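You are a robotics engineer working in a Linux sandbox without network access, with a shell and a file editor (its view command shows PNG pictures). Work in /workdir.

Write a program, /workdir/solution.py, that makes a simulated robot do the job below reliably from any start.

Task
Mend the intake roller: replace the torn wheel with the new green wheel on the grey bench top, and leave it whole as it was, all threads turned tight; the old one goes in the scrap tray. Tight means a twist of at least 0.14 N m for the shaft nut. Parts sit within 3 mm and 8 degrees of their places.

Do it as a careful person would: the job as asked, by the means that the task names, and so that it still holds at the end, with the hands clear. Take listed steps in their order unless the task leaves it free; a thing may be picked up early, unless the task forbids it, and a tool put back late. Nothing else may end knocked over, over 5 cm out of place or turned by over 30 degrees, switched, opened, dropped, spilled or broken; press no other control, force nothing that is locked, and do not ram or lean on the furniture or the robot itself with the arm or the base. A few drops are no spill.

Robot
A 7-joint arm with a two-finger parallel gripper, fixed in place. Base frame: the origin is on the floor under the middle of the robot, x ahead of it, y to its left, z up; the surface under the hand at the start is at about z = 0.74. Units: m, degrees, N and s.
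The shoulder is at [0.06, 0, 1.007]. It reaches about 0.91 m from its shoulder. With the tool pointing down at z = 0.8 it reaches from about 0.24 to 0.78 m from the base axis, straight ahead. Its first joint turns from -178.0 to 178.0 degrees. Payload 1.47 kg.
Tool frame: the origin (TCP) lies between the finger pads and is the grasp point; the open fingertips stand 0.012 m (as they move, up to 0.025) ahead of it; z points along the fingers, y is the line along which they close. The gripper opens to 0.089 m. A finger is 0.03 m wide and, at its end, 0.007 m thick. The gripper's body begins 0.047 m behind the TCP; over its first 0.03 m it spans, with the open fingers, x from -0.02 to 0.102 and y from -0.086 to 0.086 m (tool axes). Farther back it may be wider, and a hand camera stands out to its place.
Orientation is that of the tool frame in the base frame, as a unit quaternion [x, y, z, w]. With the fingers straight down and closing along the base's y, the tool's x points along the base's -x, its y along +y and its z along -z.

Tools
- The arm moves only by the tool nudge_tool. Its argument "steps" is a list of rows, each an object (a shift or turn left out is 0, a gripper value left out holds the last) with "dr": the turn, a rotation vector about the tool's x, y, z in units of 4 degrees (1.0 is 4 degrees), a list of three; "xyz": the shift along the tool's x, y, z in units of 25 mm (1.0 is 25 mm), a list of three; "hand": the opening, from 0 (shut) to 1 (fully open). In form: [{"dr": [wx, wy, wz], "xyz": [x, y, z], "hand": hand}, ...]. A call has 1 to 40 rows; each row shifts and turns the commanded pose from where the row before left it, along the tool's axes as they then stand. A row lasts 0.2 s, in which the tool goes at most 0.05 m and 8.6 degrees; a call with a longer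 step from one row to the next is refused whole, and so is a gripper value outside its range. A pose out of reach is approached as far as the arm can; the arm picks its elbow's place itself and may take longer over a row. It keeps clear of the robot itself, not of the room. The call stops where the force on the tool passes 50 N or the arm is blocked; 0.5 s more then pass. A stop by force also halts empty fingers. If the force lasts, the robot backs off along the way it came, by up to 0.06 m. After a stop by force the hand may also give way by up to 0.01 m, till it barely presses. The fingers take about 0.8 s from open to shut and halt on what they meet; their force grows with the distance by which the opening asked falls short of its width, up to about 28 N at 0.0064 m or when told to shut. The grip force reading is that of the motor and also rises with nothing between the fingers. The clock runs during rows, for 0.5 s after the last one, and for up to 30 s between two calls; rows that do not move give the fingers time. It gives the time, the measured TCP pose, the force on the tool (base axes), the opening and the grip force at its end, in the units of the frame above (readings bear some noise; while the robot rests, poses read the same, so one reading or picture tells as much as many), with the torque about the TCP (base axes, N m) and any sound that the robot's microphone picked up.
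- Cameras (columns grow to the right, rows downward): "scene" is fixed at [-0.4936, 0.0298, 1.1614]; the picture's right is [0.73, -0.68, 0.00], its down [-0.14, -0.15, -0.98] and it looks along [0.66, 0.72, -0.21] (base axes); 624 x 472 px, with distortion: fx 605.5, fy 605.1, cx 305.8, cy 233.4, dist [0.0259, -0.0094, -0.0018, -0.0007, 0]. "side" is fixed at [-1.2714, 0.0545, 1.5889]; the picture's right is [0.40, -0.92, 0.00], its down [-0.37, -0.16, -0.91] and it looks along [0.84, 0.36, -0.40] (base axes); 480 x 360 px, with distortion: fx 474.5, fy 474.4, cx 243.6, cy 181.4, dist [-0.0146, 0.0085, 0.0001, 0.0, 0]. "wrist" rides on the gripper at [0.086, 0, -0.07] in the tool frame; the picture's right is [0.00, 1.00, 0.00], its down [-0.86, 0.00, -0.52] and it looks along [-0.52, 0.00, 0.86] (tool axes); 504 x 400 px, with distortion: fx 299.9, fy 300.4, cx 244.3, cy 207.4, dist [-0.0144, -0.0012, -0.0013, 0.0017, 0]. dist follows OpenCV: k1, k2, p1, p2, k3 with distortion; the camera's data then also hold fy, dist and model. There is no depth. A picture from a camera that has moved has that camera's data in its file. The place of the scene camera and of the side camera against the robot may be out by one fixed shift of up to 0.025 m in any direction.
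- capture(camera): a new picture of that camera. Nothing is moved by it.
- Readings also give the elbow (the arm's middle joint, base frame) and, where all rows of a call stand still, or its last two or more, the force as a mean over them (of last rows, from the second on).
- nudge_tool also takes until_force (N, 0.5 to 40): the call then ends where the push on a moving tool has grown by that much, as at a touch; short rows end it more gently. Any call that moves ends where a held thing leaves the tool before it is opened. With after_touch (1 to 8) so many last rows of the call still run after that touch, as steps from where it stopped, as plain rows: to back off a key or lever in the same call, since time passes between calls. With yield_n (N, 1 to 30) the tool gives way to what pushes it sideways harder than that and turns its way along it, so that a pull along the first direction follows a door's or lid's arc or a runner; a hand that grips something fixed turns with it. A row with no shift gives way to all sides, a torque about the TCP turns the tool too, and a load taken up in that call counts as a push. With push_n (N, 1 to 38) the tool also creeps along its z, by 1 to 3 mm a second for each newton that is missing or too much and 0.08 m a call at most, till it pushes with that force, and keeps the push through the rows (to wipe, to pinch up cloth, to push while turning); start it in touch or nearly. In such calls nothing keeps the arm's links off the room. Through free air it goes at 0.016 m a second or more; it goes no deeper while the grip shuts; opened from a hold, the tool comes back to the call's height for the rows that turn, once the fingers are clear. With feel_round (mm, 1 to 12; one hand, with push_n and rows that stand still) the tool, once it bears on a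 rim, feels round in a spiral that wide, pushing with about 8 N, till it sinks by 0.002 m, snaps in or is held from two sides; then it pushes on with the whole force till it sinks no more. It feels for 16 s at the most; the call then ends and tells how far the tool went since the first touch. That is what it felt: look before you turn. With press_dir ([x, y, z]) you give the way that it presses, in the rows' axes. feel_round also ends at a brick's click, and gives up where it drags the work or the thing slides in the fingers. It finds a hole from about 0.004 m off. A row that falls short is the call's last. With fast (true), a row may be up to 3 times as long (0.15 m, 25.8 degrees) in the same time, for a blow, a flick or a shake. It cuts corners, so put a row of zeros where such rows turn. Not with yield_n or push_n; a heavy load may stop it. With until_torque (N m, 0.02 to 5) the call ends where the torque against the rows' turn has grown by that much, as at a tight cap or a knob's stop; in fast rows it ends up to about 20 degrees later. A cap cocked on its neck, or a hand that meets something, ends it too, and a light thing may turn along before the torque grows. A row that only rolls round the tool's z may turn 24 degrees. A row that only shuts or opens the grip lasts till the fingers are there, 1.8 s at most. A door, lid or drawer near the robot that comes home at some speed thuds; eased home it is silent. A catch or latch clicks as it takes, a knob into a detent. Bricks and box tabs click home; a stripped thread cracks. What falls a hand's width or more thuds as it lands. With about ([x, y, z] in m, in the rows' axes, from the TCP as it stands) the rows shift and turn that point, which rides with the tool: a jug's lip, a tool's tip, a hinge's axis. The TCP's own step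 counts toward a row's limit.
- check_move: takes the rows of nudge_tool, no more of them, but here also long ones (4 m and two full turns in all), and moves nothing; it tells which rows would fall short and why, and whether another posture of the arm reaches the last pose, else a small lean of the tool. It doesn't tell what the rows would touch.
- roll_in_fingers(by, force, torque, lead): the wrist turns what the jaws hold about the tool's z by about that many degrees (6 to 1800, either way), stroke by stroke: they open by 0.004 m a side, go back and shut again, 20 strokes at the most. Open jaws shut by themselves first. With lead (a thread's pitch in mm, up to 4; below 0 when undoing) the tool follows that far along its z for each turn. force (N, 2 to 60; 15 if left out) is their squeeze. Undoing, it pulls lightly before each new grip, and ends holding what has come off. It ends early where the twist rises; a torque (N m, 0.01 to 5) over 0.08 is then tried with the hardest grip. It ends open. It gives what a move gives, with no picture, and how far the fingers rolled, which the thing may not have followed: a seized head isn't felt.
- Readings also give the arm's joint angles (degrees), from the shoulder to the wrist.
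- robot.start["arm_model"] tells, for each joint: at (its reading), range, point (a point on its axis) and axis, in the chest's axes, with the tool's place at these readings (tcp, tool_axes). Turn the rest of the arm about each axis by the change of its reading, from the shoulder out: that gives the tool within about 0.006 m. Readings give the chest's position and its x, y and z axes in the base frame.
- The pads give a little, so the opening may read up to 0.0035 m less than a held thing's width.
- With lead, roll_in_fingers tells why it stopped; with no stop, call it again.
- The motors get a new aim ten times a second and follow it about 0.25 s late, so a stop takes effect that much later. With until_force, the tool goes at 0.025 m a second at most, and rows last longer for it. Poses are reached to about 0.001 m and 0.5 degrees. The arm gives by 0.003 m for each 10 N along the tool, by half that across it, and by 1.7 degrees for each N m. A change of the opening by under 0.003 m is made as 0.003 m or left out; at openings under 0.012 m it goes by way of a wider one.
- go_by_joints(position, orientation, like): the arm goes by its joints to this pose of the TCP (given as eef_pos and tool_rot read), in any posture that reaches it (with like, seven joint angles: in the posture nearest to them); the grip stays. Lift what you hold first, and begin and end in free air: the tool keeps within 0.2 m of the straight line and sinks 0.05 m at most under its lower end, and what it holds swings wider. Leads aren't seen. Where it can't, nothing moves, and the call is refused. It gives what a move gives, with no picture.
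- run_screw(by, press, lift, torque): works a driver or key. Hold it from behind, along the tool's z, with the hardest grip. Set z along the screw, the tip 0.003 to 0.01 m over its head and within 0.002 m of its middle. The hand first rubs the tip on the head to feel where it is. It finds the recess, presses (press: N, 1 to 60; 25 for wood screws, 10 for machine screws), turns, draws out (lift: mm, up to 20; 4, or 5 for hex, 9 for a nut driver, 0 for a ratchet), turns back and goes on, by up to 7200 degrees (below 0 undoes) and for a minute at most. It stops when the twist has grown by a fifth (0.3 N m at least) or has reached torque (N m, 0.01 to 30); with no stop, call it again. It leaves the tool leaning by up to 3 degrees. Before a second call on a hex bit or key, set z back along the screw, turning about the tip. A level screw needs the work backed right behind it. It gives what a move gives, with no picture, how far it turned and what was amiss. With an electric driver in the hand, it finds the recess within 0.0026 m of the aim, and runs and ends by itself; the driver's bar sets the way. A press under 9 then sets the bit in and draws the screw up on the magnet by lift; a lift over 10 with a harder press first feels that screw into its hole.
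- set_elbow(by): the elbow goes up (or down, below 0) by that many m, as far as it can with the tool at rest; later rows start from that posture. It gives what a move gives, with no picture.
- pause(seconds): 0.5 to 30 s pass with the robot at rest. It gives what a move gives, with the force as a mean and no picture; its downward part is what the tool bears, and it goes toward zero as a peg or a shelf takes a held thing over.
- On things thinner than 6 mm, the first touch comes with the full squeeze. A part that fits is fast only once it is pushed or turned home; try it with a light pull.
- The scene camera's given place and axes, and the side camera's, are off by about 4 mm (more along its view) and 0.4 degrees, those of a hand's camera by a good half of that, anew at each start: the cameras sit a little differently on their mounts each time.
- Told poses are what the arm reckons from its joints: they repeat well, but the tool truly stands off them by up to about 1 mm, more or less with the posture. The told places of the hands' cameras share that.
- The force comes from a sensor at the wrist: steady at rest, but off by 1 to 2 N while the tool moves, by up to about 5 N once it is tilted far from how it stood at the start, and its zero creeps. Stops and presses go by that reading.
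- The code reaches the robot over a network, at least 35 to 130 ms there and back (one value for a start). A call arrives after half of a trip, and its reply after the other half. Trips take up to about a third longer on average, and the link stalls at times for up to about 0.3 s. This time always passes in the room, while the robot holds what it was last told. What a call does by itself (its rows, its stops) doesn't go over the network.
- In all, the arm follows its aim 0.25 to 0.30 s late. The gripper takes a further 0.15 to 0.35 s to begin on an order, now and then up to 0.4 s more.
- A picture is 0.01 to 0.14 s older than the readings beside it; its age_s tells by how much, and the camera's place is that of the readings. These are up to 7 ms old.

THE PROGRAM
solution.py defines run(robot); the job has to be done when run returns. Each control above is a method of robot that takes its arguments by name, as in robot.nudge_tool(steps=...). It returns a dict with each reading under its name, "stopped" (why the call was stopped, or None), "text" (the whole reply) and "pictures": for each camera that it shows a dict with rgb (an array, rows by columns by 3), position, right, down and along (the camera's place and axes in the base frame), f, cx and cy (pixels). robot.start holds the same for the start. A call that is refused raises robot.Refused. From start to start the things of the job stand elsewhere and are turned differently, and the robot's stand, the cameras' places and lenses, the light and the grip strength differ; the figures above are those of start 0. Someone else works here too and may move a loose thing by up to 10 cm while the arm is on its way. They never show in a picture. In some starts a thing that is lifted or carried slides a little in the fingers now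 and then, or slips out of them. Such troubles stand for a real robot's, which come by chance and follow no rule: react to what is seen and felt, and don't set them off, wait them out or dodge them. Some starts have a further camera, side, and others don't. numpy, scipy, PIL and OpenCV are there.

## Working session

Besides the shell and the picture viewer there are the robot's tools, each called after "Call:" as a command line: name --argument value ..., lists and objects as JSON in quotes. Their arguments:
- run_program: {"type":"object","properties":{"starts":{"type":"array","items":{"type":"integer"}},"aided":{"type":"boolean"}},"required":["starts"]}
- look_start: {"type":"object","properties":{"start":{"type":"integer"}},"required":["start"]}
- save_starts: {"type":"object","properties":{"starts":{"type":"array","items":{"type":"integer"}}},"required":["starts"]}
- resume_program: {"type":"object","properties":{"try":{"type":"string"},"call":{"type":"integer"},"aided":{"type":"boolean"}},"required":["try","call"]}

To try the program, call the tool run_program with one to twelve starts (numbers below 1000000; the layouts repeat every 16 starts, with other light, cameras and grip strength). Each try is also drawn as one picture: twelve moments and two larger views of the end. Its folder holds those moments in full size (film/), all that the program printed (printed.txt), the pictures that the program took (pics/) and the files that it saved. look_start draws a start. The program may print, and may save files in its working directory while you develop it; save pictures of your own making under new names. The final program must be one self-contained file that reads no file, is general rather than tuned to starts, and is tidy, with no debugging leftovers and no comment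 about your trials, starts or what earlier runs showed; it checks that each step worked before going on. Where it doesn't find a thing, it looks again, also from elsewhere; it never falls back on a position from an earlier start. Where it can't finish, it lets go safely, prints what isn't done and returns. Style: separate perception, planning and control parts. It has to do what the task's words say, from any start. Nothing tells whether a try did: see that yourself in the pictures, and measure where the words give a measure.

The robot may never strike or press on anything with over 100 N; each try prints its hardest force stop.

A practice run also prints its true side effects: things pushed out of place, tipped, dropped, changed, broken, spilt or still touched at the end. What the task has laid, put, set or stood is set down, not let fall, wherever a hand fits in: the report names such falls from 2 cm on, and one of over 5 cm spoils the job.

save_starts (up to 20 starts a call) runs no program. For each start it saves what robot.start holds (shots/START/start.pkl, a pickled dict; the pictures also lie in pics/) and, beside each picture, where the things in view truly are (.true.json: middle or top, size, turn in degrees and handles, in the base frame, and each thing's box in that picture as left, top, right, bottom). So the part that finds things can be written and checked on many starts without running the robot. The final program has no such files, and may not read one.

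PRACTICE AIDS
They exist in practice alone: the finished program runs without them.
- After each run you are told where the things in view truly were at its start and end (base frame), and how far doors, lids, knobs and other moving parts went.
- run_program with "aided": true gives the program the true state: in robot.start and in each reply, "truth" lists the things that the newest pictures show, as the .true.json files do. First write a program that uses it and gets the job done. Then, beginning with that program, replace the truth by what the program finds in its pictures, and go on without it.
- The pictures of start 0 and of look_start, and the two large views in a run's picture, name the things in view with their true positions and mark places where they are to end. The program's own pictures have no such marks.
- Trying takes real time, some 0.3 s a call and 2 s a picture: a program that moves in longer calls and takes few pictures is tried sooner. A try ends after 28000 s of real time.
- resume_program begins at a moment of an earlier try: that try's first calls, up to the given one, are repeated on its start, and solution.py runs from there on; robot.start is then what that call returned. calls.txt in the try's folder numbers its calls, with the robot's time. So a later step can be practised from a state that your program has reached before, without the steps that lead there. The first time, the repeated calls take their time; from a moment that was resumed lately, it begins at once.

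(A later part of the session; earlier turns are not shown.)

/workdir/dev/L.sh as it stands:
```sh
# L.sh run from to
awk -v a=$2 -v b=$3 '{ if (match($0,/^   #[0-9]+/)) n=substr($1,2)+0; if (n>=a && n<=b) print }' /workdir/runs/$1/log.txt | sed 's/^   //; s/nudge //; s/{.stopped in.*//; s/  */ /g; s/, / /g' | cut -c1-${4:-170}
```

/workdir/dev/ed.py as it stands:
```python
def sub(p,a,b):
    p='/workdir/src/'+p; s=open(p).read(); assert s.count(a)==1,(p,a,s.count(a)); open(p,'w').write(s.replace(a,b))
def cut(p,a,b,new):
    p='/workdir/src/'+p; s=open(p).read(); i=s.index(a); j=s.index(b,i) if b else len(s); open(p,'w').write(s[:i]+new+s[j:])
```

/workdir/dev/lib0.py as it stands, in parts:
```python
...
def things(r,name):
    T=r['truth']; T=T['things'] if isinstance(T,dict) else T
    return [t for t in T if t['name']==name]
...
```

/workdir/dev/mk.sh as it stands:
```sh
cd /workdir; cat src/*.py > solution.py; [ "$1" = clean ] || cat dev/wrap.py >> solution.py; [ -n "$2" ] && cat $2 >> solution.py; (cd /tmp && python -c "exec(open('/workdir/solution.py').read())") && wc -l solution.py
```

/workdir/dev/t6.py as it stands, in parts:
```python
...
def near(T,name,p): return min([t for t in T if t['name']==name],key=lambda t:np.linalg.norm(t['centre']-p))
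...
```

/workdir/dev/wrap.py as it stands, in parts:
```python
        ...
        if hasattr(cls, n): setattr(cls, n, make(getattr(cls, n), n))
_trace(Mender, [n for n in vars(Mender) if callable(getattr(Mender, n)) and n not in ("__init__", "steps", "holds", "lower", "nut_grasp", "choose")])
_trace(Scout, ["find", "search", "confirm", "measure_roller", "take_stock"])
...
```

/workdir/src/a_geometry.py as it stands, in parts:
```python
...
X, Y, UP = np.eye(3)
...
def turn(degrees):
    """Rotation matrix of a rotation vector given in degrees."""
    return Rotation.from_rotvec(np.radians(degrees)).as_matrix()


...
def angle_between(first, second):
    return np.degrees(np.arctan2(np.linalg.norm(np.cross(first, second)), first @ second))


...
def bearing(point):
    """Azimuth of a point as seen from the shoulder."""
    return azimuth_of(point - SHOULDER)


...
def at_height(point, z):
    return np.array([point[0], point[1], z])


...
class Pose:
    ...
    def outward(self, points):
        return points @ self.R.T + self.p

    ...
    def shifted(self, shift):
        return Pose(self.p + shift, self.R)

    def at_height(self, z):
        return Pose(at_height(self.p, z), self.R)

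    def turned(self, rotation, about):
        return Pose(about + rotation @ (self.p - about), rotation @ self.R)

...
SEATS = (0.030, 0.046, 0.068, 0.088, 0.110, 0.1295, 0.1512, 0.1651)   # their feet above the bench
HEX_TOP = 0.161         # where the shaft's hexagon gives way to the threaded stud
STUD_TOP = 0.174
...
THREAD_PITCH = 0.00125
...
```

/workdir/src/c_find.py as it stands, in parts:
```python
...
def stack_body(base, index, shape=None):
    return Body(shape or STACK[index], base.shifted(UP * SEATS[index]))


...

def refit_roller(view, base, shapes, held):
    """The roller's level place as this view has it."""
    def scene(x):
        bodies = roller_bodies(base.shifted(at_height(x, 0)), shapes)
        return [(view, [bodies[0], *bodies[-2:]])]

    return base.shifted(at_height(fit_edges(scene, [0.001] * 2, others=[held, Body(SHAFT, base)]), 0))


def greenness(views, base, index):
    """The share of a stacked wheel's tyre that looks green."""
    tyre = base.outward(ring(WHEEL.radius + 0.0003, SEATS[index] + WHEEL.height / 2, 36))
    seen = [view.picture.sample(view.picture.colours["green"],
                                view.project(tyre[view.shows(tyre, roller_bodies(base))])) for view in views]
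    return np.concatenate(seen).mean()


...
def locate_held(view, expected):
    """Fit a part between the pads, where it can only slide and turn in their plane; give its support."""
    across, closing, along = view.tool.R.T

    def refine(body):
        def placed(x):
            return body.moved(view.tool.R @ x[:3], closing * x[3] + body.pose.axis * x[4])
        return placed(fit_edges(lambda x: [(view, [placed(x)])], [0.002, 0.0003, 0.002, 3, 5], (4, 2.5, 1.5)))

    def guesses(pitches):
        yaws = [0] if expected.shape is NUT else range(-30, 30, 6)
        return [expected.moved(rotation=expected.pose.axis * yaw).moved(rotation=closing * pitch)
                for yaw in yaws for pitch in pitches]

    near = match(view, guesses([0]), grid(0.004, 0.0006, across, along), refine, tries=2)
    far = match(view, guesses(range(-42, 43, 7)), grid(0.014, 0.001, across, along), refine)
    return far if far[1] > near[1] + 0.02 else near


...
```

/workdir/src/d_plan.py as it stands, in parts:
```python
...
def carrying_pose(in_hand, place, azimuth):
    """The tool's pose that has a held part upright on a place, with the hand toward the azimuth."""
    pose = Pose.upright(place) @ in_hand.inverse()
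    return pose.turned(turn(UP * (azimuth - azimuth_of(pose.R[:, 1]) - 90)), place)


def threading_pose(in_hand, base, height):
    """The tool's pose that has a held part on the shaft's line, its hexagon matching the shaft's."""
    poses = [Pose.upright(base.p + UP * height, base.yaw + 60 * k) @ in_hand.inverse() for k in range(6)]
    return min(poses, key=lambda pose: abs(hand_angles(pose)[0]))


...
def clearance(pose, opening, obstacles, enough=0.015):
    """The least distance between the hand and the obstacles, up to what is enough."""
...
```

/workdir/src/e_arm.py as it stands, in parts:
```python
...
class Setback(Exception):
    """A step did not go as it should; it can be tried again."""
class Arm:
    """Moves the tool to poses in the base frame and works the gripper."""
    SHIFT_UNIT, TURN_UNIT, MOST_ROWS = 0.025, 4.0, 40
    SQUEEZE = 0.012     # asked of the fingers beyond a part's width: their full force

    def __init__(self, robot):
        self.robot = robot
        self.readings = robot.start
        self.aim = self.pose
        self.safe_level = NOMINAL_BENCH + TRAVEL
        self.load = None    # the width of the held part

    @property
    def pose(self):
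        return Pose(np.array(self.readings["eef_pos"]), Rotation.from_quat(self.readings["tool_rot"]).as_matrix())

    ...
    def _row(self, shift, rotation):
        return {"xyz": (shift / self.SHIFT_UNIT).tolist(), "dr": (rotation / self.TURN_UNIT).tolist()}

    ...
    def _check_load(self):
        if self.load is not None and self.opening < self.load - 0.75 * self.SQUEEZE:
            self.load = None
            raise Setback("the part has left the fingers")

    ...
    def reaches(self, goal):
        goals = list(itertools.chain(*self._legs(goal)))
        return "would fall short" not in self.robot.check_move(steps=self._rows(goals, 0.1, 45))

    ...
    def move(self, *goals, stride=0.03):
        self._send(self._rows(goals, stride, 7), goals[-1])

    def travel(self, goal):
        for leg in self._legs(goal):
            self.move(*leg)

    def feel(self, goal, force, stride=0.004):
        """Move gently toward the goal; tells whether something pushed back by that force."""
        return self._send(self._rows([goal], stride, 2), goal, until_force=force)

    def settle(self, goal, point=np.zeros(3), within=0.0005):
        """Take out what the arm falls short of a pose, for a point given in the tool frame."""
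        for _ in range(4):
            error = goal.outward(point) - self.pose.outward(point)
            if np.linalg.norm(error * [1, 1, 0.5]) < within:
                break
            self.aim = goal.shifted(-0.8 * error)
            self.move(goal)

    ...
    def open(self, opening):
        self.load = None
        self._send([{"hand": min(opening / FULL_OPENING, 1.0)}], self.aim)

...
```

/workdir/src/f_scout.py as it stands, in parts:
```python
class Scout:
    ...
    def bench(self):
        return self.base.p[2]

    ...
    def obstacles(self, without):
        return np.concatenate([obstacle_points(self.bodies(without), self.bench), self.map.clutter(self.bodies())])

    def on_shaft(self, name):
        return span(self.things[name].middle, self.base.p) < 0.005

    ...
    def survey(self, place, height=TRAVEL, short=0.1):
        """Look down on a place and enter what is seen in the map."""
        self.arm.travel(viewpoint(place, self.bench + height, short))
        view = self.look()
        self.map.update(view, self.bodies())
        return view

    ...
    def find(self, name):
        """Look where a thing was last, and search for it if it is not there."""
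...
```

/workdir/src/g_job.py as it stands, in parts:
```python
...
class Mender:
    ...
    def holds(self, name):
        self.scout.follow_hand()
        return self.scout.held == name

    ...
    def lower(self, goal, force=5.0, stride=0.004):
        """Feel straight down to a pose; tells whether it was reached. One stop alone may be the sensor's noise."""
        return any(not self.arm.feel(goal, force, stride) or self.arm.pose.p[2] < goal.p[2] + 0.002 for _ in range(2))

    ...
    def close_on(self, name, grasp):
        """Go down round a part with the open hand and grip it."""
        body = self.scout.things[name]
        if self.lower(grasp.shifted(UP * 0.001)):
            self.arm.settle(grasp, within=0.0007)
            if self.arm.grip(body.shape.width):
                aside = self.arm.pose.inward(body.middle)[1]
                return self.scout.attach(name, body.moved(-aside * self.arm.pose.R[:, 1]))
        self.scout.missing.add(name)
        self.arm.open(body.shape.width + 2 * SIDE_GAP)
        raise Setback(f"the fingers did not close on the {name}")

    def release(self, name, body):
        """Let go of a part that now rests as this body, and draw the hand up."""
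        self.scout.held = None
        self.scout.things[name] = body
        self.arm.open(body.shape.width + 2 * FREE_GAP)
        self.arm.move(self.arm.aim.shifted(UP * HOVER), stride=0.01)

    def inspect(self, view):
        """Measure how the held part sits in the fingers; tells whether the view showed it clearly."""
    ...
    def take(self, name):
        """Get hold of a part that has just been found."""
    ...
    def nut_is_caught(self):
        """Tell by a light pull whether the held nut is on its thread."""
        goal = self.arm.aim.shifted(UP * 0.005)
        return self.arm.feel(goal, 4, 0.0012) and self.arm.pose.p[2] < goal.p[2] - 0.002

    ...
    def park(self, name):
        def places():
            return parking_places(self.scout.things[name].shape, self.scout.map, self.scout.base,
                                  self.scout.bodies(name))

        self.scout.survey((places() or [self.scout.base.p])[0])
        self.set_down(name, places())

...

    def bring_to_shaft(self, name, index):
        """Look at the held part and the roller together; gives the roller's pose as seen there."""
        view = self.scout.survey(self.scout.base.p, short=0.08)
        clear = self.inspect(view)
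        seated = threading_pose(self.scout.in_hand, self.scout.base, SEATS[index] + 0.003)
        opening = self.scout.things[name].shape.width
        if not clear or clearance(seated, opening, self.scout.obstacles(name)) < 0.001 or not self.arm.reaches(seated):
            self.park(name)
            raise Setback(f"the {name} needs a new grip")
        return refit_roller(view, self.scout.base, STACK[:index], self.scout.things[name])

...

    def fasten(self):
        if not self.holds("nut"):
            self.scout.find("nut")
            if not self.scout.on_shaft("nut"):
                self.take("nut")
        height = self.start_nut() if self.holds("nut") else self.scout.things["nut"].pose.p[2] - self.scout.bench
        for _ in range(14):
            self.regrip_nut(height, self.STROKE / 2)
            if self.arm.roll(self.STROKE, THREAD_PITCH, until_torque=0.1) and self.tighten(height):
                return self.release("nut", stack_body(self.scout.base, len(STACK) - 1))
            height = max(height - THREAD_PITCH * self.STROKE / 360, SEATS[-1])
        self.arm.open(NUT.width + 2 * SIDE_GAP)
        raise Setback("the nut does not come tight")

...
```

```bash
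cd /workdir && cat > /tmp/e.py <<'EOF'
exec(open('/workdir/dev/ed.py').read())
cut('c_find.py','def refit_roller','def greenness','')
sub('c_find.py','return far if far[1] > near[1] + 0.02 else near','return far if far[1] > 1.15 * near[1] else near')
sub('e_arm.py','''    def settle(self, goal, point=np.zeros(3), within=0.0005):
        """Take out what the arm falls short of a pose, for a point given in the tool frame."""
        for _ in range(4):''','''    def press(self, force, rows, **manner):
        """Push straight down with that force while the rows run, then take the push off."""
        self.readings = self.robot.nudge_tool(steps=rows, push_n=force, press_dir=(-UP @ self.aim.R).tolist(), **manner)
        self.aim = self.pose
        if not self.readings["stopped"]:
            self.aim = self.pose.shifted(-UP * self.GIVE * force)
            self.move(self.pose)
        self._check_load()

    def seek_hole(self, force):
        """Feel round with the held part till it sinks, and push it as far as it will go."""
        self.press(force, [{}] * 2, feel_round=2.5)

    def wiggle(self, force, about):
        """Push the held part on while twisting it to and fro about a point given in the tool frame."""
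        rows = [self._row(0 * UP, 1.5 * way * UP @ self.aim.R) for way in np.repeat([1, -1, -1, 1] * 2, 3)]
        self.press(force, rows, about=about.tolist(), yield_n=2)

    def settle(self, goal, point=np.zeros(3), within=0.0008):
        """Take out what the arm falls short of a pose, for a point given in the tool frame."""
        for _ in range(3):''')
sub('e_arm.py','''their full force
''','''their full force
    GIVE = 0.0005       # how far the arm's aim lies beyond the tool for each newton that it pushes
''')
sub('g_job.py','self.arm.settle(grasp, within=0.0007)','self.arm.settle(grasp)')
cut('g_job.py','    def bring_to_shaft','    def fasten','''    def load_height(self):
        """Of the held part's foot above the bench."""
        return self.arm.pose.outward(self.scout.in_hand.p)[2] - self.scout.bench

    def bring_to_shaft(self, name, index):
        """Carry the held part to the roller and check that it can go on as it sits in the fingers."""
        clear = self.inspect(self.scout.survey(self.scout.base.p, short=0.08))
        seated = threading_pose(self.scout.in_hand, self.scout.base, SEATS[index] + 0.003)
        opening = self.scout.things[name].shape.width
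        if not clear or clearance(seated, opening, self.scout.obstacles(name)) < 0.001 or not self.arm.reaches(seated):
            self.park(name)
            raise Setback(f"the {name} needs a new grip")

    def fit(self, name, index):
        if not self.holds(name):
            self.scout.find(name)
            if self.scout.on_shaft(name) and self.scout.things[name].pose.p[2] < self.scout.bench + SEATS[index] + 0.002:
                return
            self.take(name)
        self.bring_to_shaft(name, index)
        pose_at = partial(threading_pose, self.scout.in_hand, self.scout.base)
        above = pose_at(STUD_TOP + 0.01)
        self.arm.travel(above)
        self.arm.settle(above, self.scout.in_hand.p, 0.001)
        if not self.lower(pose_at(HEX_TOP + 0.003)) or not self.slide_home(pose_at(HEX_TOP + 0.002), SEATS[index]):
            self.arm.feel(self.arm.aim.at_height(above.p[2]), 15, 0.005)
            raise Setback(f"the {name} does not go down the shaft")
        self.release(name, stack_body(self.scout.base, index))

    def slide_home(self, entry, seat):
        """Work the held part from the stud onto the hexagon and down to its seat; tells whether it got there."""
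        for twist in (0, 5, -5):
            start = entry.turned(turn(UP * twist), self.scout.base.p)
            self.arm.feel(self.arm.aim.at_height(start.p[2]), 20, 0.005)
            self.arm.move(start)
            self.arm.settle(start, self.scout.in_hand.p)
            self.arm.seek_hole(8)
            for _ in range(2):
                if seat + 0.0015 < self.load_height() < HEX_TOP - 0.006:
                    self.arm.wiggle(8, self.scout.in_hand.p)
            if self.load_height() < seat + 0.0015:
                return True
        return False

    def start_nut(self):
        """Set the held nut on the stud and give it its first turns; gives its height then."""
        view = self.scout.survey(self.scout.base.p, short=0.08)
        if not self.inspect(view) or angle_between(self.scout.in_hand.axis, -UP) > 8:
            self.park("nut")
            raise Setback("the nut needs a new grip")
        base = self.scout.base
        above = carrying_pose(self.scout.in_hand, base.p + UP * (STUD_TOP + 0.004), bearing(base.p) + self.STROKE / 2)
        self.arm.travel(above.shifted(UP * 0.01))
        self.lower(above)
        self.arm.settle(above, self.scout.in_hand.p)
        if not self.arm.feel(above.shifted(-UP * 0.012), 3.5, 0.001):
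            raise Setback("the nut did not meet the stud")
        self.arm.seek_hole(5)
        start = self.arm.aim.shifted(-UP * 0.001)
        self.arm.move(*[start.turned(turn(-UP * angle), base.p).shifted(-UP * THREAD_PITCH * angle / 360)
                        for angle in np.linspace(0, self.STROKE, 11)[1:]])
        height = self.load_height()
        if not self.nut_is_caught():
            raise Setback("the nut has not caught its thread")
        return height

''')
EOF
python /tmp/e.py && sed -i 's/^locate_held, locate_resting, refit_roller = .*/locate_held, locate_resting = map(_spy, (locate_held, locate_resting))/; s/"lower", "nut_grasp", "choose")/"lower", "nut_grasp", "choose", "load_height")/' dev/wrap.py && sh dev/mk.sh
```

```text
1540 solution.py
```

Call:
run_program --starts '[16,17,18,19,20,21,22,23,25,26,27,28]' --aided true

```text
start 16: the program ran to its end; ended at 684 s after 409 calls; force stops 0; side effects: none; picture: runs/011_start16/film.png
truly, at the start (base frame, m): roller pulley middle [0.018, 0.665, 0.778], turned 0.0 degrees; green wheel middle [0.018, 0.665, 0.797], turned 0.0 degrees; hex spacer middle [0.017, 0.665, 0.818], turned 0.0 degrees; green wheel middle [0.164, 0.619, 0.751], turned 108.0 degrees; hex spacer middle [0.017, 0.665, 0.86], turned 0.0 degrees; green wheel middle [0.017, 0.665, 0.88], turned 0.0 degrees; shaft collar middle [0.017, 0.665, 0.897], turned 0.0 degrees; shaft nut middle [0.017, 0.665, 0.912], turned 0.0 degrees; torn wheel middle [0.017, 0.665, 0.839], turned 0.0 degrees; scrap tray top [0.353, 0.672, 0.744], turned -6.0 degrees
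truly, at the end (base frame, m): roller pulley middle [0.017, 0.665, 0.778], turned 0.0 degrees; green wheel middle [0.017, 0.665, 0.797], turned 0.0 degrees; hex spacer middle [0.017, 0.665, 0.818], turned 0.0 degrees; green wheel middle [0.018, 0.665, 0.839], turned 120.0 degrees; hex spacer middle [0.017, 0.665, 0.859], turned 0.0 degrees; green wheel middle [0.017, 0.665, 0.88], turned 0.0 degrees; shaft collar middle [0.017, 0.665, 0.897], turned -1.0 degrees; shaft nut middle [0.017, 0.665, 0.912], turned 76.0 degrees; torn wheel middle [0.354, 0.673, 0.755], turned -7.0 degrees; guard nut middle [-0.271, 0.64, 0.758], turned 0.0 degrees; intake roller leaflet middle [-0.092, 0.891, 0.873], turned 5.0 degrees; guard nut middle [-0.321, 0.64, 0.758], turned 0.0 degrees; scrap tray middle [0.353, 0.672, 0.76], turned -6.0 degrees
[265 t441 v32] Trying to put on the top wheel: the top wheel is no longer where it was.
[409 t684 v43] The roller is mended.

start 17: the program ran to its end; ended at 651 s after 393 calls; force stops 0; side effects: none; picture: runs/011_start17/film.png
truly, at the start (base frame, m): roller pulley middle [0.528, -0.412, 0.778], turned -135.0 degrees; green wheel middle [0.528, -0.412, 0.797], turned -135.0 degrees; hex spacer middle [0.528, -0.412, 0.818], turned -135.0 degrees; green wheel middle [0.441, -0.533, 0.751], turned -137.0 degrees; hex spacer middle [0.528, -0.412, 0.86], turned -135.0 degrees; green wheel middle [0.528, -0.412, 0.88], turned -135.0 degrees; shaft collar middle [0.528, -0.412, 0.897], turned -135.0 degrees; shaft nut middle [0.528, -0.412, 0.912], turned -135.0 degrees; torn wheel middle [0.528, -0.412, 0.839], turned -135.0 degrees; scrap tray top [0.315, -0.625, 0.744], turned -105.0 degrees
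truly, at the end (base frame, m): roller pulley middle [0.528, -0.412, 0.778], turned -135.0 degrees; green wheel middle [0.528, -0.412, 0.797], turned -135.0 degrees; hex spacer middle [0.528, -0.412, 0.818], turned -135.0 degrees; green wheel middle [0.528, -0.412, 0.839], turned -135.0 degrees; hex spacer middle [0.529, -0.412, 0.859], turned -136.0 degrees; green wheel middle [0.529, -0.412, 0.88], turned -135.0 degrees; shaft collar middle [0.529, -0.412, 0.897], turned -133.0 degrees; shaft nut middle [0.528, -0.412, 0.912], turned -44.0 degrees; torn wheel middle [0.315, -0.626, 0.755], turned 158.0 degrees; scrap tray top [0.315, -0.626, 0.744], turned -105.0 degrees; guard nut middle [0.715, -0.19, 0.758], turned -135.0 degrees; scrap tray middle [0.315, -0.626, 0.76], turned -105.0 degrees; guard nut middle [0.751, -0.155, 0.758], turned -135.0 degrees; intake roller leaflet middle [0.696, -0.633, 0.873], turned -145.0 degrees
[393 t650 v40] The roller is mended.

start 18: the program ran to its end; ended at 718 s after 423 calls; force stops 0; side effects: ir nut is still touched; picture: runs/011_start18/film.png
truly, at the start (base frame, m): roller pulley middle [0.565, 0.183, 0.778], turned -90.0 degrees; green wheel middle [0.565, 0.183, 0.797], turned -90.0 degrees; hex spacer middle [0.565, 0.183, 0.818], turned -90.0 degrees; green wheel middle [0.471, 0.166, 0.751], turned 107.0 degrees; hex spacer middle [0.565, 0.183, 0.86], turned -90.0 degrees; green wheel middle [0.565, 0.183, 0.88], turned -90.0 degrees; shaft collar middle [0.565, 0.183, 0.897], turned -90.0 degrees; shaft nut middle [0.565, 0.183, 0.912], turned -90.0 degrees; torn wheel middle [0.565, 0.183, 0.839], turned -90.0 degrees; scrap tray top [0.499, -0.091, 0.744], turned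 -8.0 degrees; scrap tray middle [0.499, -0.091, 0.76], turned -8.0 degrees
truly, at the end (base frame, m): roller pulley middle [0.565, 0.183, 0.778], turned -90.0 degrees; green wheel middle [0.565, 0.183, 0.797], turned -90.0 degrees; hex spacer middle [0.565, 0.183, 0.818], turned -90.0 degrees; green wheel middle [0.565, 0.183, 0.839], turned 90.0 degrees; hex spacer middle [0.565, 0.183, 0.86], turned -90.0 degrees; green wheel middle [0.565, 0.183, 0.881], turned -90.0 degrees; shaft collar middle [0.565, 0.183, 0.898], turned -90.0 degrees; shaft nut middle [0.549, 0.141, 0.912], turned -80.0 degrees; torn wheel middle [0.499, -0.091, 0.755], turned -122.0 degrees; scrap tray top [0.499, -0.092, 0.744], turned -8.0 degrees; intake roller leaflet middle [0.78, 0.164, 0.873], turned -75.0 degrees; scrap tray middle [0.499, -0.092, 0.76], turned -8.0 degrees; guard nut middle [0.54, 0.472, 0.758], turned -90.0 degrees; guard nut middle [0.54, 0.522, 0.758], turned -90.0 degrees
[277 t489 v30] Trying to put on the upper spacer: the upper spacer does not go down the shaft.
[368 t620 v40] Trying to screw the nut on tight: the nut did not meet the stud.
[379 t639 v41] Trying to screw the nut on tight: the nut did not meet the stud.
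[390 t660 v42] Trying to screw the nut on tight: the nut did not meet the stud.
[401 t679 v43] Trying to screw the nut on tight: the nut did not meet the stud.
[412 t698 v44] Trying to screw the nut on tight: the nut did not meet the stud.
[423 t718 v45] Trying to screw the nut on tight: the nut did not meet the stud.
[423 t718 v45] Not done: screw the nut on tight, and all that follows it.

start 19: the program ran to its end; ended at 542 s after 358 calls; force stops 0; side effects: none; picture: runs/011_start19/film.png
truly, at the start (base frame, m): roller pulley middle [0.168, 0.615, 0.778], turned 0.0 degrees; green wheel middle [0.168, 0.615, 0.797], turned 0.0 degrees; hex spacer middle [0.168, 0.615, 0.818], turned 0.0 degrees; green wheel middle [0.236, 0.708, 0.751], turned -99.0 degrees; hex spacer middle [0.168, 0.615, 0.86], turned 0.0 degrees; green wheel middle [0.168, 0.615, 0.88], turned 0.0 degrees; shaft collar middle [0.168, 0.615, 0.897], turned 0.0 degrees; shaft nut middle [0.168, 0.615, 0.912], turned 0.0 degrees; torn wheel middle [0.168, 0.615, 0.839], turned 0.0 degrees; scrap tray top [0.361, 0.54, 0.744], turned -23.0 degrees
truly, at the end (base frame, m): roller pulley middle [0.168, 0.615, 0.778], turned 0.0 degrees; green wheel middle [0.168, 0.615, 0.797], turned 0.0 degrees; hex spacer middle [0.168, 0.615, 0.818], turned 0.0 degrees; green wheel middle [0.168, 0.615, 0.839], turned -180.0 degrees; hex spacer middle [0.168, 0.615, 0.86], turned -3.0 degrees; green wheel middle [0.125, 0.535, 0.751], turned -135.0 degrees; shaft collar middle [0.049, 0.49, 0.746], turned 11.0 degrees; shaft nut middle [0.013, 0.581, 0.747], turned -21.0 degrees; torn wheel middle [0.361, 0.54, 0.755], turned -10.0 degrees; scrap tray top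 [0.361, 0.54, 0.744], turned -23.0 degrees; scrap tray middle [0.361, 0.54, 0.76], turned -23.0 degrees; guard nut middle [-0.121, 0.59, 0.758], turned 0.0 degrees; guard nut middle [-0.171, 0.59, 0.758], turned 0.0 degrees; guard board middle [-0.196, 0.63, 0.751], turned 0.0 degrees; fuse guard middle [-0.196, 0.666, 0.763], turned 0.0 degrees; white standoff middle [-0.221, 0.59, 0.768], turned 0.0 degrees
[270 t431 v32] Trying to put on the top wheel: the part has left the fingers.
[287 t451 v35] Trying to put on the top wheel: the fingers did not close on the top wheel.
[304 t473 v38] Trying to put on the top wheel: the fingers did not close on the top wheel.
[322 t497 v41] Trying to put on the top wheel: the fingers did not close on the top wheel.
[340 t520 v44] Trying to put on the top wheel: the fingers did not close on the top wheel.
[358 t542 v47] Trying to put on the top wheel: the fingers did not close on the top wheel.
[358 t542 v47] Not done: put on the top wheel, and all that follows it.

start 20: the program ran to its end; ended at 640 s after 390 calls; force stops 0; side effects: none; picture: runs/011_start20/film.png
truly, at the start (base frame, m): roller pulley middle [0.665, 0.183, 0.778], turned -90.0 degrees; green wheel middle [0.665, 0.183, 0.797], turned -90.0 degrees; hex spacer middle [0.665, 0.183, 0.818], turned -90.0 degrees; green wheel middle [0.628, 0.019, 0.751], turned -46.0 degrees; hex spacer middle [0.665, 0.183, 0.86], turned -90.0 degrees; green wheel middle [0.665, 0.183, 0.88], turned -90.0 degrees; shaft collar middle [0.665, 0.183, 0.897], turned -90.0 degrees; shaft nut middle [0.665, 0.183, 0.912], turned -90.0 degrees; torn wheel middle [0.665, 0.183, 0.839], turned -90.0 degrees; scrap tray top [0.613, -0.121, 0.744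], turned -69.0 degrees
truly, at the end (base frame, m): roller pulley middle [0.665, 0.183, 0.778], turned -90.0 degrees; green wheel middle [0.665, 0.183, 0.797], turned -90.0 degrees; hex spacer middle [0.665, 0.183, 0.818], turned -90.0 degrees; green wheel middle [0.665, 0.183, 0.839], turned -30.0 degrees; hex spacer middle [0.665, 0.183, 0.859], turned -90.0 degrees; green wheel middle [0.665, 0.183, 0.88], turned -91.0 degrees; shaft collar middle [0.665, 0.183, 0.897], turned -90.0 degrees; shaft nut middle [0.665, 0.183, 0.912], turned -44.0 degrees; torn wheel middle [0.611, -0.121, 0.755], turned -89.0 degrees; scrap tray top [0.613, -0.121, 0.744], turned -69.0 degrees; scrap tray middle [0.613, -0.121, 0.76], turned -69.0 degrees; intake roller leaflet middle [0.91, 0.249, 0.873], turned -97.0 degrees; guard nut middle [0.64, 0.472, 0.758], turned -90.0 degrees
[390 t640 v40] The roller is mended.

start 21: the program ran to its end; ended at 624 s after 388 calls; force stops 0; side effects: none; picture: runs/011_start21/film.png
truly, at the start (base frame, m): roller pulley middle [0.483, 0.458, 0.778], turned -45.0 degrees; green wheel middle [0.483, 0.458, 0.797], turned -45.0 degrees; hex spacer middle [0.483, 0.458, 0.818], turned -45.0 degrees; green wheel middle [0.382, 0.503, 0.751], turned -24.0 degrees; hex spacer middle [0.483, 0.458, 0.86], turned -45.0 degrees; green wheel middle [0.483, 0.458, 0.88], turned -45.0 degrees; shaft collar middle [0.483, 0.458, 0.897], turned -45.0 degrees; shaft nut middle [0.483, 0.458, 0.912], turned -45.0 degrees; torn wheel middle [0.483, 0.458, 0.839], turned -45.0 degrees; scrap tray top [0.635, 0.227, 0.744], turned 4.0 degrees
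truly, at the end (base frame, m): roller pulley middle [0.483, 0.458, 0.778], turned -45.0 degrees; green wheel middle [0.483, 0.458, 0.797], turned -45.0 degrees; hex spacer middle [0.483, 0.458, 0.818], turned -45.0 degrees; green wheel middle [0.483, 0.458, 0.839], turned 15.0 degrees; hex spacer middle [0.483, 0.458, 0.859], turned -45.0 degrees; green wheel middle [0.483, 0.458, 0.88], turned -45.0 degrees; shaft collar middle [0.482, 0.458, 0.897], turned -45.0 degrees; shaft nut middle [0.483, 0.458, 0.912], turned 47.0 degrees; torn wheel middle [0.634, 0.226, 0.755], turned -91.0 degrees; scrap tray top [0.635, 0.227, 0.744], turned 4.0 degrees; intake roller leaflet middle [0.638, 0.564, 0.873], turned -53.0 degrees; scrap tray middle [0.635, 0.227, 0.76], turned 4.0 degrees; guard nut middle [0.261, 0.645, 0.758], turned -45.0 degrees; guard nut middle [0.225, 0.68, 0.758], turned -45.0 degrees
[388 t624 v40] The roller is mended.

start 22: the program ran to its end; ended at 701 s after 420 calls; force stops 0; side effects: none; picture: runs/011_start22/film.png
truly, at the start (base frame, m): roller pulley middle [0.387, -0.483, 0.778], turned -135.0 degrees; green wheel middle [0.387, -0.483, 0.797], turned -135.0 degrees; hex spacer middle [0.387, -0.483, 0.818], turned -135.0 degrees; green wheel middle [0.347, -0.617, 0.751], turned 27.0 degrees; hex spacer middle [0.387, -0.483, 0.86], turned -135.0 degrees; green wheel middle [0.387, -0.483, 0.88], turned -135.0 degrees; shaft collar middle [0.387, -0.483, 0.897], turned -135.0 degrees; shaft nut middle [0.387, -0.483, 0.912], turned -135.0 degrees; torn wheel middle [0.387, -0.483, 0.839], turned -135.0 degrees
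truly, at the end (base frame, m): roller pulley middle [0.387, -0.483, 0.778], turned -135.0 degrees; green wheel middle [0.387, -0.483, 0.797], turned -135.0 degrees; hex spacer middle [0.387, -0.483, 0.818], turned -135.0 degrees; green wheel middle [0.387, -0.483, 0.839], turned 45.0 degrees; hex spacer middle [0.387, -0.483, 0.86], turned -135.0 degrees; green wheel middle [0.387, -0.483, 0.88], turned -135.0 degrees; shaft collar middle [0.387, -0.482, 0.897], turned -136.0 degrees; shaft nut middle [0.387, -0.483, 0.912], turned -37.0 degrees; torn wheel middle [0.211, -0.73, 0.755], turned -118.0 degrees; scrap tray top [0.21, -0.731, 0.744], turned -126.0 degrees; guard nut middle [0.574, -0.261, 0.758], turned -135.0 degrees; guard nut middle [0.609, -0.225, 0.758], turned -135.0 degrees; intake roller leaflet middle [0.655, -0.612, 0.873], turned -135.0 degrees; white standoff middle [0.645, -0.19, 0.768], turned -135.0 degrees; scrap tray middle [0.21, -0.731, 0.76], turned -126.0 degrees; guard board middle [0.655, -0.236, 0.751], turned -135.0 degrees
[274 t464 v32] Trying to put on the top wheel: the top wheel is no longer where it was.
[420 t701 v43] The roller is mended.

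start 23: the program ran to its end; ended at 644 s after 409 calls; force stops 0; side effects: none; picture: runs/011_start23/film.png
truly, at the start (base frame, m): roller pulley middle [0.665, 0.183, 0.778], turned -90.0 degrees; green wheel middle [0.665, 0.183, 0.797], turned -90.0 degrees; hex spacer middle [0.665, 0.183, 0.818], turned -90.0 degrees; green wheel middle [0.767, 0.14, 0.751], turned 34.0 degrees; hex spacer middle [0.665, 0.183, 0.86], turned -90.0 degrees; green wheel middle [0.665, 0.183, 0.88], turned -90.0 degrees; shaft collar middle [0.665, 0.183, 0.897], turned -90.0 degrees; shaft nut middle [0.665, 0.183, 0.912], turned -90.0 degrees; torn wheel middle [0.665, 0.183, 0.839], turned -90.0 degrees; scrap tray top [0.65, -0.129, 0.744], turned -57.0 degrees
truly, at the end (base frame, m): roller pulley middle [0.665, 0.183, 0.778], turned -90.0 degrees; green wheel middle [0.665, 0.183, 0.797], turned -90.0 degrees; hex spacer middle [0.665, 0.183, 0.818], turned -90.0 degrees; green wheel middle [0.665, 0.183, 0.839], turned -30.0 degrees; hex spacer middle [0.665, 0.183, 0.86], turned -90.0 degrees; green wheel middle [0.665, 0.183, 0.88], turned -90.0 degrees; shaft collar middle [0.665, 0.183, 0.897], turned -90.0 degrees; shaft nut middle [0.665, 0.183, 0.912], turned -2.0 degrees; torn wheel middle [0.65, -0.129, 0.755], turned -159.0 degrees; scrap tray top [0.65, -0.129, 0.744], turned -57.0 degrees; scrap tray middle [0.65, -0.129, 0.76], turned -57.0 degrees; guard nut middle [0.64, 0.472, 0.758], turned -90.0 degrees
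[214 t344 v26] Trying to put on the new wheel: the part has left the fingers.
[409 t644 v43] The roller is mended.

start 25: the program ran to its end; ended at 678 s after 435 calls; force stops 1, the hardest at 50 N; side effects: none; picture: runs/011_start25/film.png
truly, at the start (base frame, m): roller pulley middle [0.529, -0.341, 0.778], turned -135.0 degrees; green wheel middle [0.529, -0.341, 0.797], turned -135.0 degrees; hex spacer middle [0.529, -0.341, 0.818], turned -135.0 degrees; green wheel middle [0.438, -0.464, 0.751], turned -1.0 degrees; hex spacer middle [0.529, -0.341, 0.86], turned -135.0 degrees; green wheel middle [0.529, -0.341, 0.88], turned -135.0 degrees; shaft collar middle [0.529, -0.341, 0.897], turned -135.0 degrees; shaft nut middle [0.529, -0.341, 0.912], turned -135.0 degrees; torn wheel middle [0.529, -0.341, 0.839], turned -135.0 degrees
truly, at the end (base frame, m): roller pulley middle [0.529, -0.341, 0.778], turned -135.0 degrees; green wheel middle [0.529, -0.341, 0.797], turned -135.0 degrees; hex spacer middle [0.529, -0.341, 0.818], turned -135.0 degrees; green wheel middle [0.529, -0.341, 0.839], turned -15.0 degrees; hex spacer middle [0.529, -0.341, 0.86], turned -135.0 degrees; green wheel middle [0.528, -0.341, 0.88], turned -134.0 degrees; shaft collar middle [0.528, -0.341, 0.897], turned -134.0 degrees; shaft nut middle [0.529, -0.341, 0.919], turned 56.0 degrees; torn wheel middle [0.366, -0.61, 0.755], turned -172.0 degrees; scrap tray top [0.365, -0.61, 0.744], turned -165.0 degrees; scrap tray middle [0.365, -0.61, 0.76], turned -165.0 degrees; intake roller leaflet middle [0.726, -0.485, 0.873], turned -136.0 degrees
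[335 t549 v39] Trying to screw the nut on tight: the nut has not caught its thread.
[337 t551 v39] Trying to screw the nut on tight: the arm stopped in row 1: the force on the tool passed its limit at 50 N (the readings are from after the stop); the commanded pose is now the measured one.
[339 t553 v39] Trying to screw the nut on tight: the part has left the fingers.
[372 t598 v50] Trying to screw the nut on tight: the nut is not in sight.
[402 t635 v60] Trying to screw the nut on tight: the nut is not in sight.
[435 t678 v71] Trying to screw the nut on tight: the nut is not in sight.
[435 t678 v71] Not done: screw the nut on tight, and all that follows it.

start 26: the program ran to its end; ended at 689 s after 414 calls; force stops 0; side effects: none; picture: runs/011_start26/film.png
truly, at the start (base frame, m): roller pulley middle [0.599, -0.341, 0.778], turned -135.0 degrees; green wheel middle [0.599, -0.341, 0.797], turned -135.0 degrees; hex spacer middle [0.599, -0.341, 0.818], turned -135.0 degrees; green wheel middle [0.529, -0.479, 0.751], turned -18.0 degrees; hex spacer middle [0.599, -0.341, 0.86], turned -135.0 degrees; green wheel middle [0.599, -0.341, 0.88], turned -135.0 degrees; shaft collar middle [0.599, -0.341, 0.897], turned -135.0 degrees; shaft nut middle [0.599, -0.341, 0.912], turned -135.0 degrees; torn wheel middle [0.599, -0.341, 0.839], turned -135.0 degrees
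truly, at the end (base frame, m): roller pulley middle [0.599, -0.341, 0.778], turned -135.0 degrees; green wheel middle [0.599, -0.341, 0.797], turned -135.0 degrees; hex spacer middle [0.599, -0.341, 0.818], turned -135.0 degrees; green wheel middle [0.599, -0.341, 0.839], turned 45.0 degrees; hex spacer middle [0.599, -0.341, 0.86], turned -135.0 degrees; green wheel middle [0.599, -0.342, 0.88], turned -135.0 degrees; shaft collar middle [0.599, -0.341, 0.897], turned -136.0 degrees; shaft nut middle [0.599, -0.341, 0.912], turned -44.0 degrees; torn wheel middle [0.424, -0.556, 0.755], turned -159.0 degrees; scrap tray top [0.425, -0.557, 0.744], turned -143.0 degrees; scrap tray middle [0.425, -0.557, 0.76], turned -143.0 degrees; guard nut middle [0.786, -0.119, 0.758], turned -135.0 degrees
[168 t280 v18] Trying to take off the upper spacer: the upper spacer binds on the shaft.
[186 t308 v20] Trying to take off the upper spacer: the part has left the fingers.
[414 t688 v41] The roller is mended.

start 27: the program ran to its end; ended at 641 s after 390 calls; force stops 0; side effects: none; picture: runs/011_start27/film.png
truly, at the start (base frame, m): roller pulley middle [0.458, -0.483, 0.778], turned -135.0 degrees; green wheel middle [0.458, -0.483, 0.797], turned -135.0 degrees; hex spacer middle [0.458, -0.483, 0.818], turned -135.0 degrees; green wheel middle [0.438, -0.602, 0.751], turned 124.0 degrees; hex spacer middle [0.458, -0.483, 0.86], turned -135.0 degrees; green wheel middle [0.458, -0.483, 0.88], turned -135.0 degrees; shaft collar middle [0.458, -0.483, 0.897], turned -135.0 degrees; shaft nut middle [0.458, -0.483, 0.912], turned -135.0 degrees; torn wheel middle [0.458, -0.483, 0.839], turned -135.0 degrees
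truly, at the end (base frame, m): roller pulley middle [0.458, -0.483, 0.778], turned -135.0 degrees; green wheel middle [0.458, -0.483, 0.797], turned -135.0 degrees; hex spacer middle [0.458, -0.483, 0.818], turned -135.0 degrees; green wheel middle [0.458, -0.483, 0.839], turned 105.0 degrees; hex spacer middle [0.458, -0.483, 0.86], turned -134.0 degrees; green wheel middle [0.458, -0.483, 0.88], turned -135.0 degrees; shaft collar middle [0.458, -0.483, 0.897], turned -135.0 degrees; shaft nut middle [0.458, -0.483, 0.912], turned -39.0 degrees; torn wheel middle [0.238, -0.742, 0.755], turned 159.0 degrees; guard nut middle [0.644, -0.261, 0.758], turned -135.0 degrees; intake roller leaflet middle [0.604, -0.69, 0.873], turned -139.0 degrees; guard nut middle [0.68, -0.225, 0.758], turned -135.0 degrees
[390 t641 v40] The roller is mended.

start 28: the program ran to its end; ended at 695 s after 402 calls; force stops 0; side effects: none; picture: runs/011_start28/film.png
truly, at the start (base frame, m): roller pulley middle [0.412, 0.529, 0.778], turned -45.0 degrees; green wheel middle [0.412, 0.529, 0.797], turned -45.0 degrees; hex spacer middle [0.412, 0.529, 0.818], turned -45.0 degrees; green wheel middle [0.512, 0.441, 0.751], turned -66.0 degrees; hex spacer middle [0.412, 0.529, 0.86], turned -45.0 degrees; green wheel middle [0.412, 0.529, 0.88], turned -45.0 degrees; shaft collar middle [0.412, 0.529, 0.897], turned -45.0 degrees; shaft nut middle [0.412, 0.529, 0.912], turned -45.0 degrees; torn wheel middle [0.412, 0.529, 0.839], turned -45.0 degrees; scrap tray top [0.607, 0.269, 0.744], turned -73.0 degrees
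truly, at the end (base frame, m): roller pulley middle [0.412, 0.529, 0.778], turned -45.0 degrees; green wheel middle [0.412, 0.529, 0.797], turned -45.0 degrees; hex spacer middle [0.412, 0.529, 0.818], turned -45.0 degrees; green wheel middle [0.412, 0.529, 0.839], turned -45.0 degrees; hex spacer middle [0.412, 0.529, 0.859], turned -47.0 degrees; green wheel middle [0.412, 0.529, 0.88], turned -45.0 degrees; shaft collar middle [0.412, 0.528, 0.897], turned -47.0 degrees; shaft nut middle [0.412, 0.529, 0.912], turned -109.0 degrees; torn wheel middle [0.606, 0.269, 0.755], turned -85.0 degrees; scrap tray top [0.607, 0.27, 0.744], turned -73.0 degrees; intake roller leaflet middle [0.538, 0.677, 0.873], turned -42.0 degrees; scrap tray middle [0.607, 0.27, 0.76], turned -73.0 degrees; guard nut middle [0.19, 0.715, 0.758], turned -45.0 degrees; guard nut middle [0.155, 0.751, 0.758], turned -45.0 degrees
[402 t694 v40] The roller is mended.
```

```bash
cd /workdir && echo == 16; sh dev/L.sh 011_start16 256 285 150 | grep -v pause; echo == 19; sh dev/L.sh 011_start19 258 290 150| grep -v pause
```

```text
== 16
#256 t429.6 n2 [ 17.2 653.8 969.5] [-0.6 31.3] F [-0.1 -0.3 1.1] Tz -0.03 op 28.9 0.0 
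#257 t432.3 n10 [ -0.1 356.9 969.4] [-0.3 31.3] F [-0.1 -0.1 0.5] Tz -0.02 op 28.9 0.0 
 VIEW v31
> confirm top wheel
 rest WHEEL mid [-17.9 456.5 750.5] yaw 125.4 tilt 0.0 s0.55 TRUE green wheel d [-0.9 0.5 -0.5] dyaw -0.6 tilt 0
< confirm True
> take top wheel
> pick_up top wheel
#261 t435.7 n1 [ -0.2 357.4 969.4] [ 0.2 31. ] F [-0.1 -0.3 0.6] Tz -0.03 op 67.0 0.2 
#262 t437.3 n4 [-16.1 447.6 968.8] [ 0.1 31. ] F [-0.4 -0.2 0.7] Tz -0.05 op 67.0 0.1 
#263 t439.6 n6 [-16.2 446.3 818.4] [ 0. 30.9] F [-0.7 -0.2 0.7] Tz -0.07 op 67.0 0.1 
 VIEW v32
> confirm top wheel
 rest WHEEL mid [ -9.6 464.5 750.5] yaw 164.9 tilt 0.0 s0.00 TRUE green wheel d [-35.6 -36.5 -0.5] dyaw 29.9 tilt 0
< confirm False
!! Trying to put on the top wheel: the top wheel is no longer where it was.
> fit top wheel 5
> find top wheel
#266 t443.1 n6 [-16. 446.8 969.3] [ 0.1 31. ] F [-0.2 -0.1 0.5] Tz -0.04 op 67.0 0.0 
#267 t444.6 n4 [ -0.6 358.4 968.8] [ 0.1 31. ] F [-0.4 -0.1 0.6] Tz -0.05 op 67.0 0.1 
 VIEW v33
> search top wheel
 rest WHEEL mid [ 26.5 501.2 750.5] yaw 14.7 tilt 0.0 s0.56 TRUE green wheel d [ 0.5 0.2 -0.5] dyaw -0.3 tilt 0
#270 t448.5 n2 [ 32.4 401.2 970. ] [ 0.1 30.9] F [-0.4 -0.3 0.5] Tz -0.05 op 67.0 0.1 
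 VIEW v34
> confirm top wheel
 rest WHEEL mid [ 25.6 502. 750.5] yaw 15.0 tilt 0.0 s0.55 TRUE green wheel d [-0.4 1. -0.5] dyaw 0.0 tilt 0
< confirm True
> take top wheel
> pick_up top wheel
#274 t451.4 n1 [ 32.5 401.3 969.8] [ 0.1 30.9] F [-0.5 0.0 0.5] Tz -0.05 op 67.0 0.0 
#275 t452.9 n4 [ 25.7 492.3 969.6] [ 0. 30.8] F [-0.2 -0.2 0.7] Tz -0.05 op 67.0 0.0 
#276 t454.9 n6 [ 25.8 491.7 818.4] [-0. 30.8] F [-0.3 -0.1 0.7] Tz -0.04 op 67.0 0.0 
 VIEW v35
> confirm top wheel
 rest WHEEL mid [ 25.7 500.8 750.7] yaw 74.6 tilt 0.0 s0.59 TRUE green wheel d [-0.3 -0.2 -0.3] dyaw -0.4 tilt 0
< confirm True
> close_on top wheel
#279 t459.7 n13 f5.0 [ 25.4 490.9 770.1] [-0.1 30.8] F [-0.3 -0.2 0.7] Tz -0.05 op 67.0 0.1 
#280 t460.6 n1 [ 26. 491.6 769.3] [-0. 30.8] F [-0.3 -0.1 0.8] Tz -0.04 op 67.0 0.1 
#281 t462.0 n1 [ 26.8 490.7 769.4] [ 0.1 30.8] F [-0.2 -0.2 0.7] Tz -0.05 op 50.7 27.4 
#282 t463.9 n6 [ 27.7 491. 818.5] [ 0.2 30.8] F [-0.3 0.0 0.5] Tz -0.04 op 50.7 28.1 
> bring_to_shaft top wheel 5
#283 t466.5 n6 [ 26.8 492.4 969.1] [ 0.2 30.9] F [-0.2 -0.1 0.3] Tz -0.03 op 50.7 27.6 
#284 t468.2 n4 [ 22.2 586.1 968.3] [-0.2 30.9] F [-0.3 -0.2 0.4] Tz -0.04 op 50.7 28.2 
 VIEW v36
> inspect
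 held WHEEL mid [ 21.8 596. 949.6] yaw 74.3 tilt 0.3 s0.63 slid [-0.1 -0.2 -0.2] [ 0.1 0.2 -0.1] TRUE green wheel d [-0.2 -1. -0.4] dyaw -0.7 tilt 0
< inspect True
== 19
#258 t412.7 n1 [182.1 331.5 969.4] [-0.2 31. ] F [-0.1 0.2 0.4] Tz -0.04 op 66.7 0.1 
#259 t414.1 n4 [213.9 417.8 968.9] [-0.1 30.9] F [-0.1 -0.1 0.2] Tz -0.04 op 66.7 0.0 
#260 t416.1 n6 [213.8 417.1 818.4] [-0. 31.] F [-0.6 0.0 0.5] Tz -0.06 op 66.7 0.0 
 VIEW v32
> confirm top wheel
 rest WHEEL mid [216.2 425.7 750.9] yaw 49.6 tilt 0.0 s0.60 TRUE green wheel d [-0.8 0.7 -0.1] dyaw 0.6 tilt 0
< confirm True
> close_on top wheel
#263 t420.8 n13 f5.0 [214.1 417.1 769.1] [ 0. 31.] F [0.1 -0.2 0.3] Tz -0.01 op 66.7 0.1 
#264 t421.6 n1 [212.1 416.5 770. ] [-0.2 31. ] F [0.2 0.0 0.2] Tz -0.01 op 66.7 0.0 
#265 t422.4 n1 [213.3 416.6 769.1] [-0.1 31. ] F [0.1 -0.1 0.5] Tz -0.02 op 66.7 0.1 
#266 t424.0 n1 [213.2 416.6 769.2] [-0.1 31. ] F [-0.2 0.0 0.4] Tz -0.03 op 50.3 27.9 
#267 t425.8 n6 [213.3 416.2 819.4] [-0. 31.] F [-0.3 0.1 -0.1] Tz -0.05 op 50.3 28.0 
> bring_to_shaft top wheel 5
#268 t427.6 n6 [212.8 416. 970.1] [-0.1 31. ] F [0.0 0.2 0.0] Tz -0.04 op 50.3 27.7 
#269 t429.5 n5 [153.9 536.2 970. ] [-0.1 30.9] F [0.0 -0.5 -0.1] Tz -0.02 op 38.6 0.0 row 5: the held thing left the tool {'heard': 'thud'}
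!! Trying to put on the top wheel: the part has left the fingers.
> fit top wheel 5
> find top wheel
#271 t432.0 n4 [138.3 447. 969.8] [-0. 30.9] F [0.1 0.1 0.1] Tz -0.03 op 38.6 0.1 
 VIEW v33
> search top wheel
 rest WHEEL mid [124.6 535.8 750.8] yaw -14.4 tilt 180.0 s0.56 TRUE green wheel d [-0.4 0.8 -0.2] dyaw 0.6 tilt 180
#274 t434.8 n1 [113.2 436.4 969.6] [-0. 30.8] F [0.1 0.2 0.3] Tz -0.02 op 38.6 0.0 
 VIEW v34
> confirm top wheel
 rest WHEEL mid [124.2 535.9 750.8] yaw -14.2 tilt 180.0 s0.56 TRUE green wheel d [-0.8 0.9 -0.2] dyaw 0.8 tilt 180
< confirm True
> take top wheel
> pick_up top wheel
#278 t438.5 n1 [112.3 436.5 969.9] [-0.1 30.8] F [0.2 -0.1 0.1] Tz -0.01 op 66.7 0.0 
#279 t439.9 n4 [123. 526.6 969.9] [-0.1 30.7] F [0.1 0.2 0.3] Tz -0.03 op 66.7 0.0 
#280 t441.5 n5 [123.1 526. 842. ] [-0.1 30.8] F [0.4 -0.3 0.4] Tz 0.0 op 66.7 0.0 
 VIEW v35
> confirm top wheel
 rest WHEEL mid [124.1 534.9 750.8] yaw -14.5 tilt 180.0 s0.63 TRUE green wheel d [-0.9 -0.1 -0.2] dyaw 0.5 tilt 180
< confirm True
> close_on top wheel
#283 t446.1 n13 f5.0 [122.7 526.1 793. ] [-0.1 30.8] F [-0.2 0.0 0.2] Tz -0.05 op 66.7 0.0 
#284 t446.9 n1 [122.9 524.9 791.7] [-0.1 30.8] F [-0.4 -0.2 0.3] Tz -0.06 op 66.7 0.1 
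#285 t448.4 n1 [122.9 524.9 791.7] [-0.1 30.8] F [-0.5 -0.2 0.3] Tz -0.07 op 38.6 0.1 
#287 t450.9 n1 [122.9 524.9 791.7] [-0.1 30.8] F [-0.5 -0.2 0.3] Tz -0.07 op 66.7 0.1 
!! Trying to put on the top wheel: the fingers did not close on the top wheel.
> fit top wheel 5
> find top wheel
#288 t453.5 n6 [123.1 525. 968.9] [-0.1 30.8] F [-0.4 -0.3 0.1] Tz -0.06 op 66.7 0.1 
#289 t455.1 n4 [112.6 435.1 968.6] [-0.1 31. ] F [-0.4 -0.3 0.3] Tz -0.06 op 66.7 0.2 
 VIEW v36
> search top wheel
 rest WHEEL mid [124.3 535.9 750.8] yaw -14.3 tilt 180.0 s0.56 TRUE green wheel d [-0.7 0.9 -0.2] dyaw 0.7 tilt 180
```

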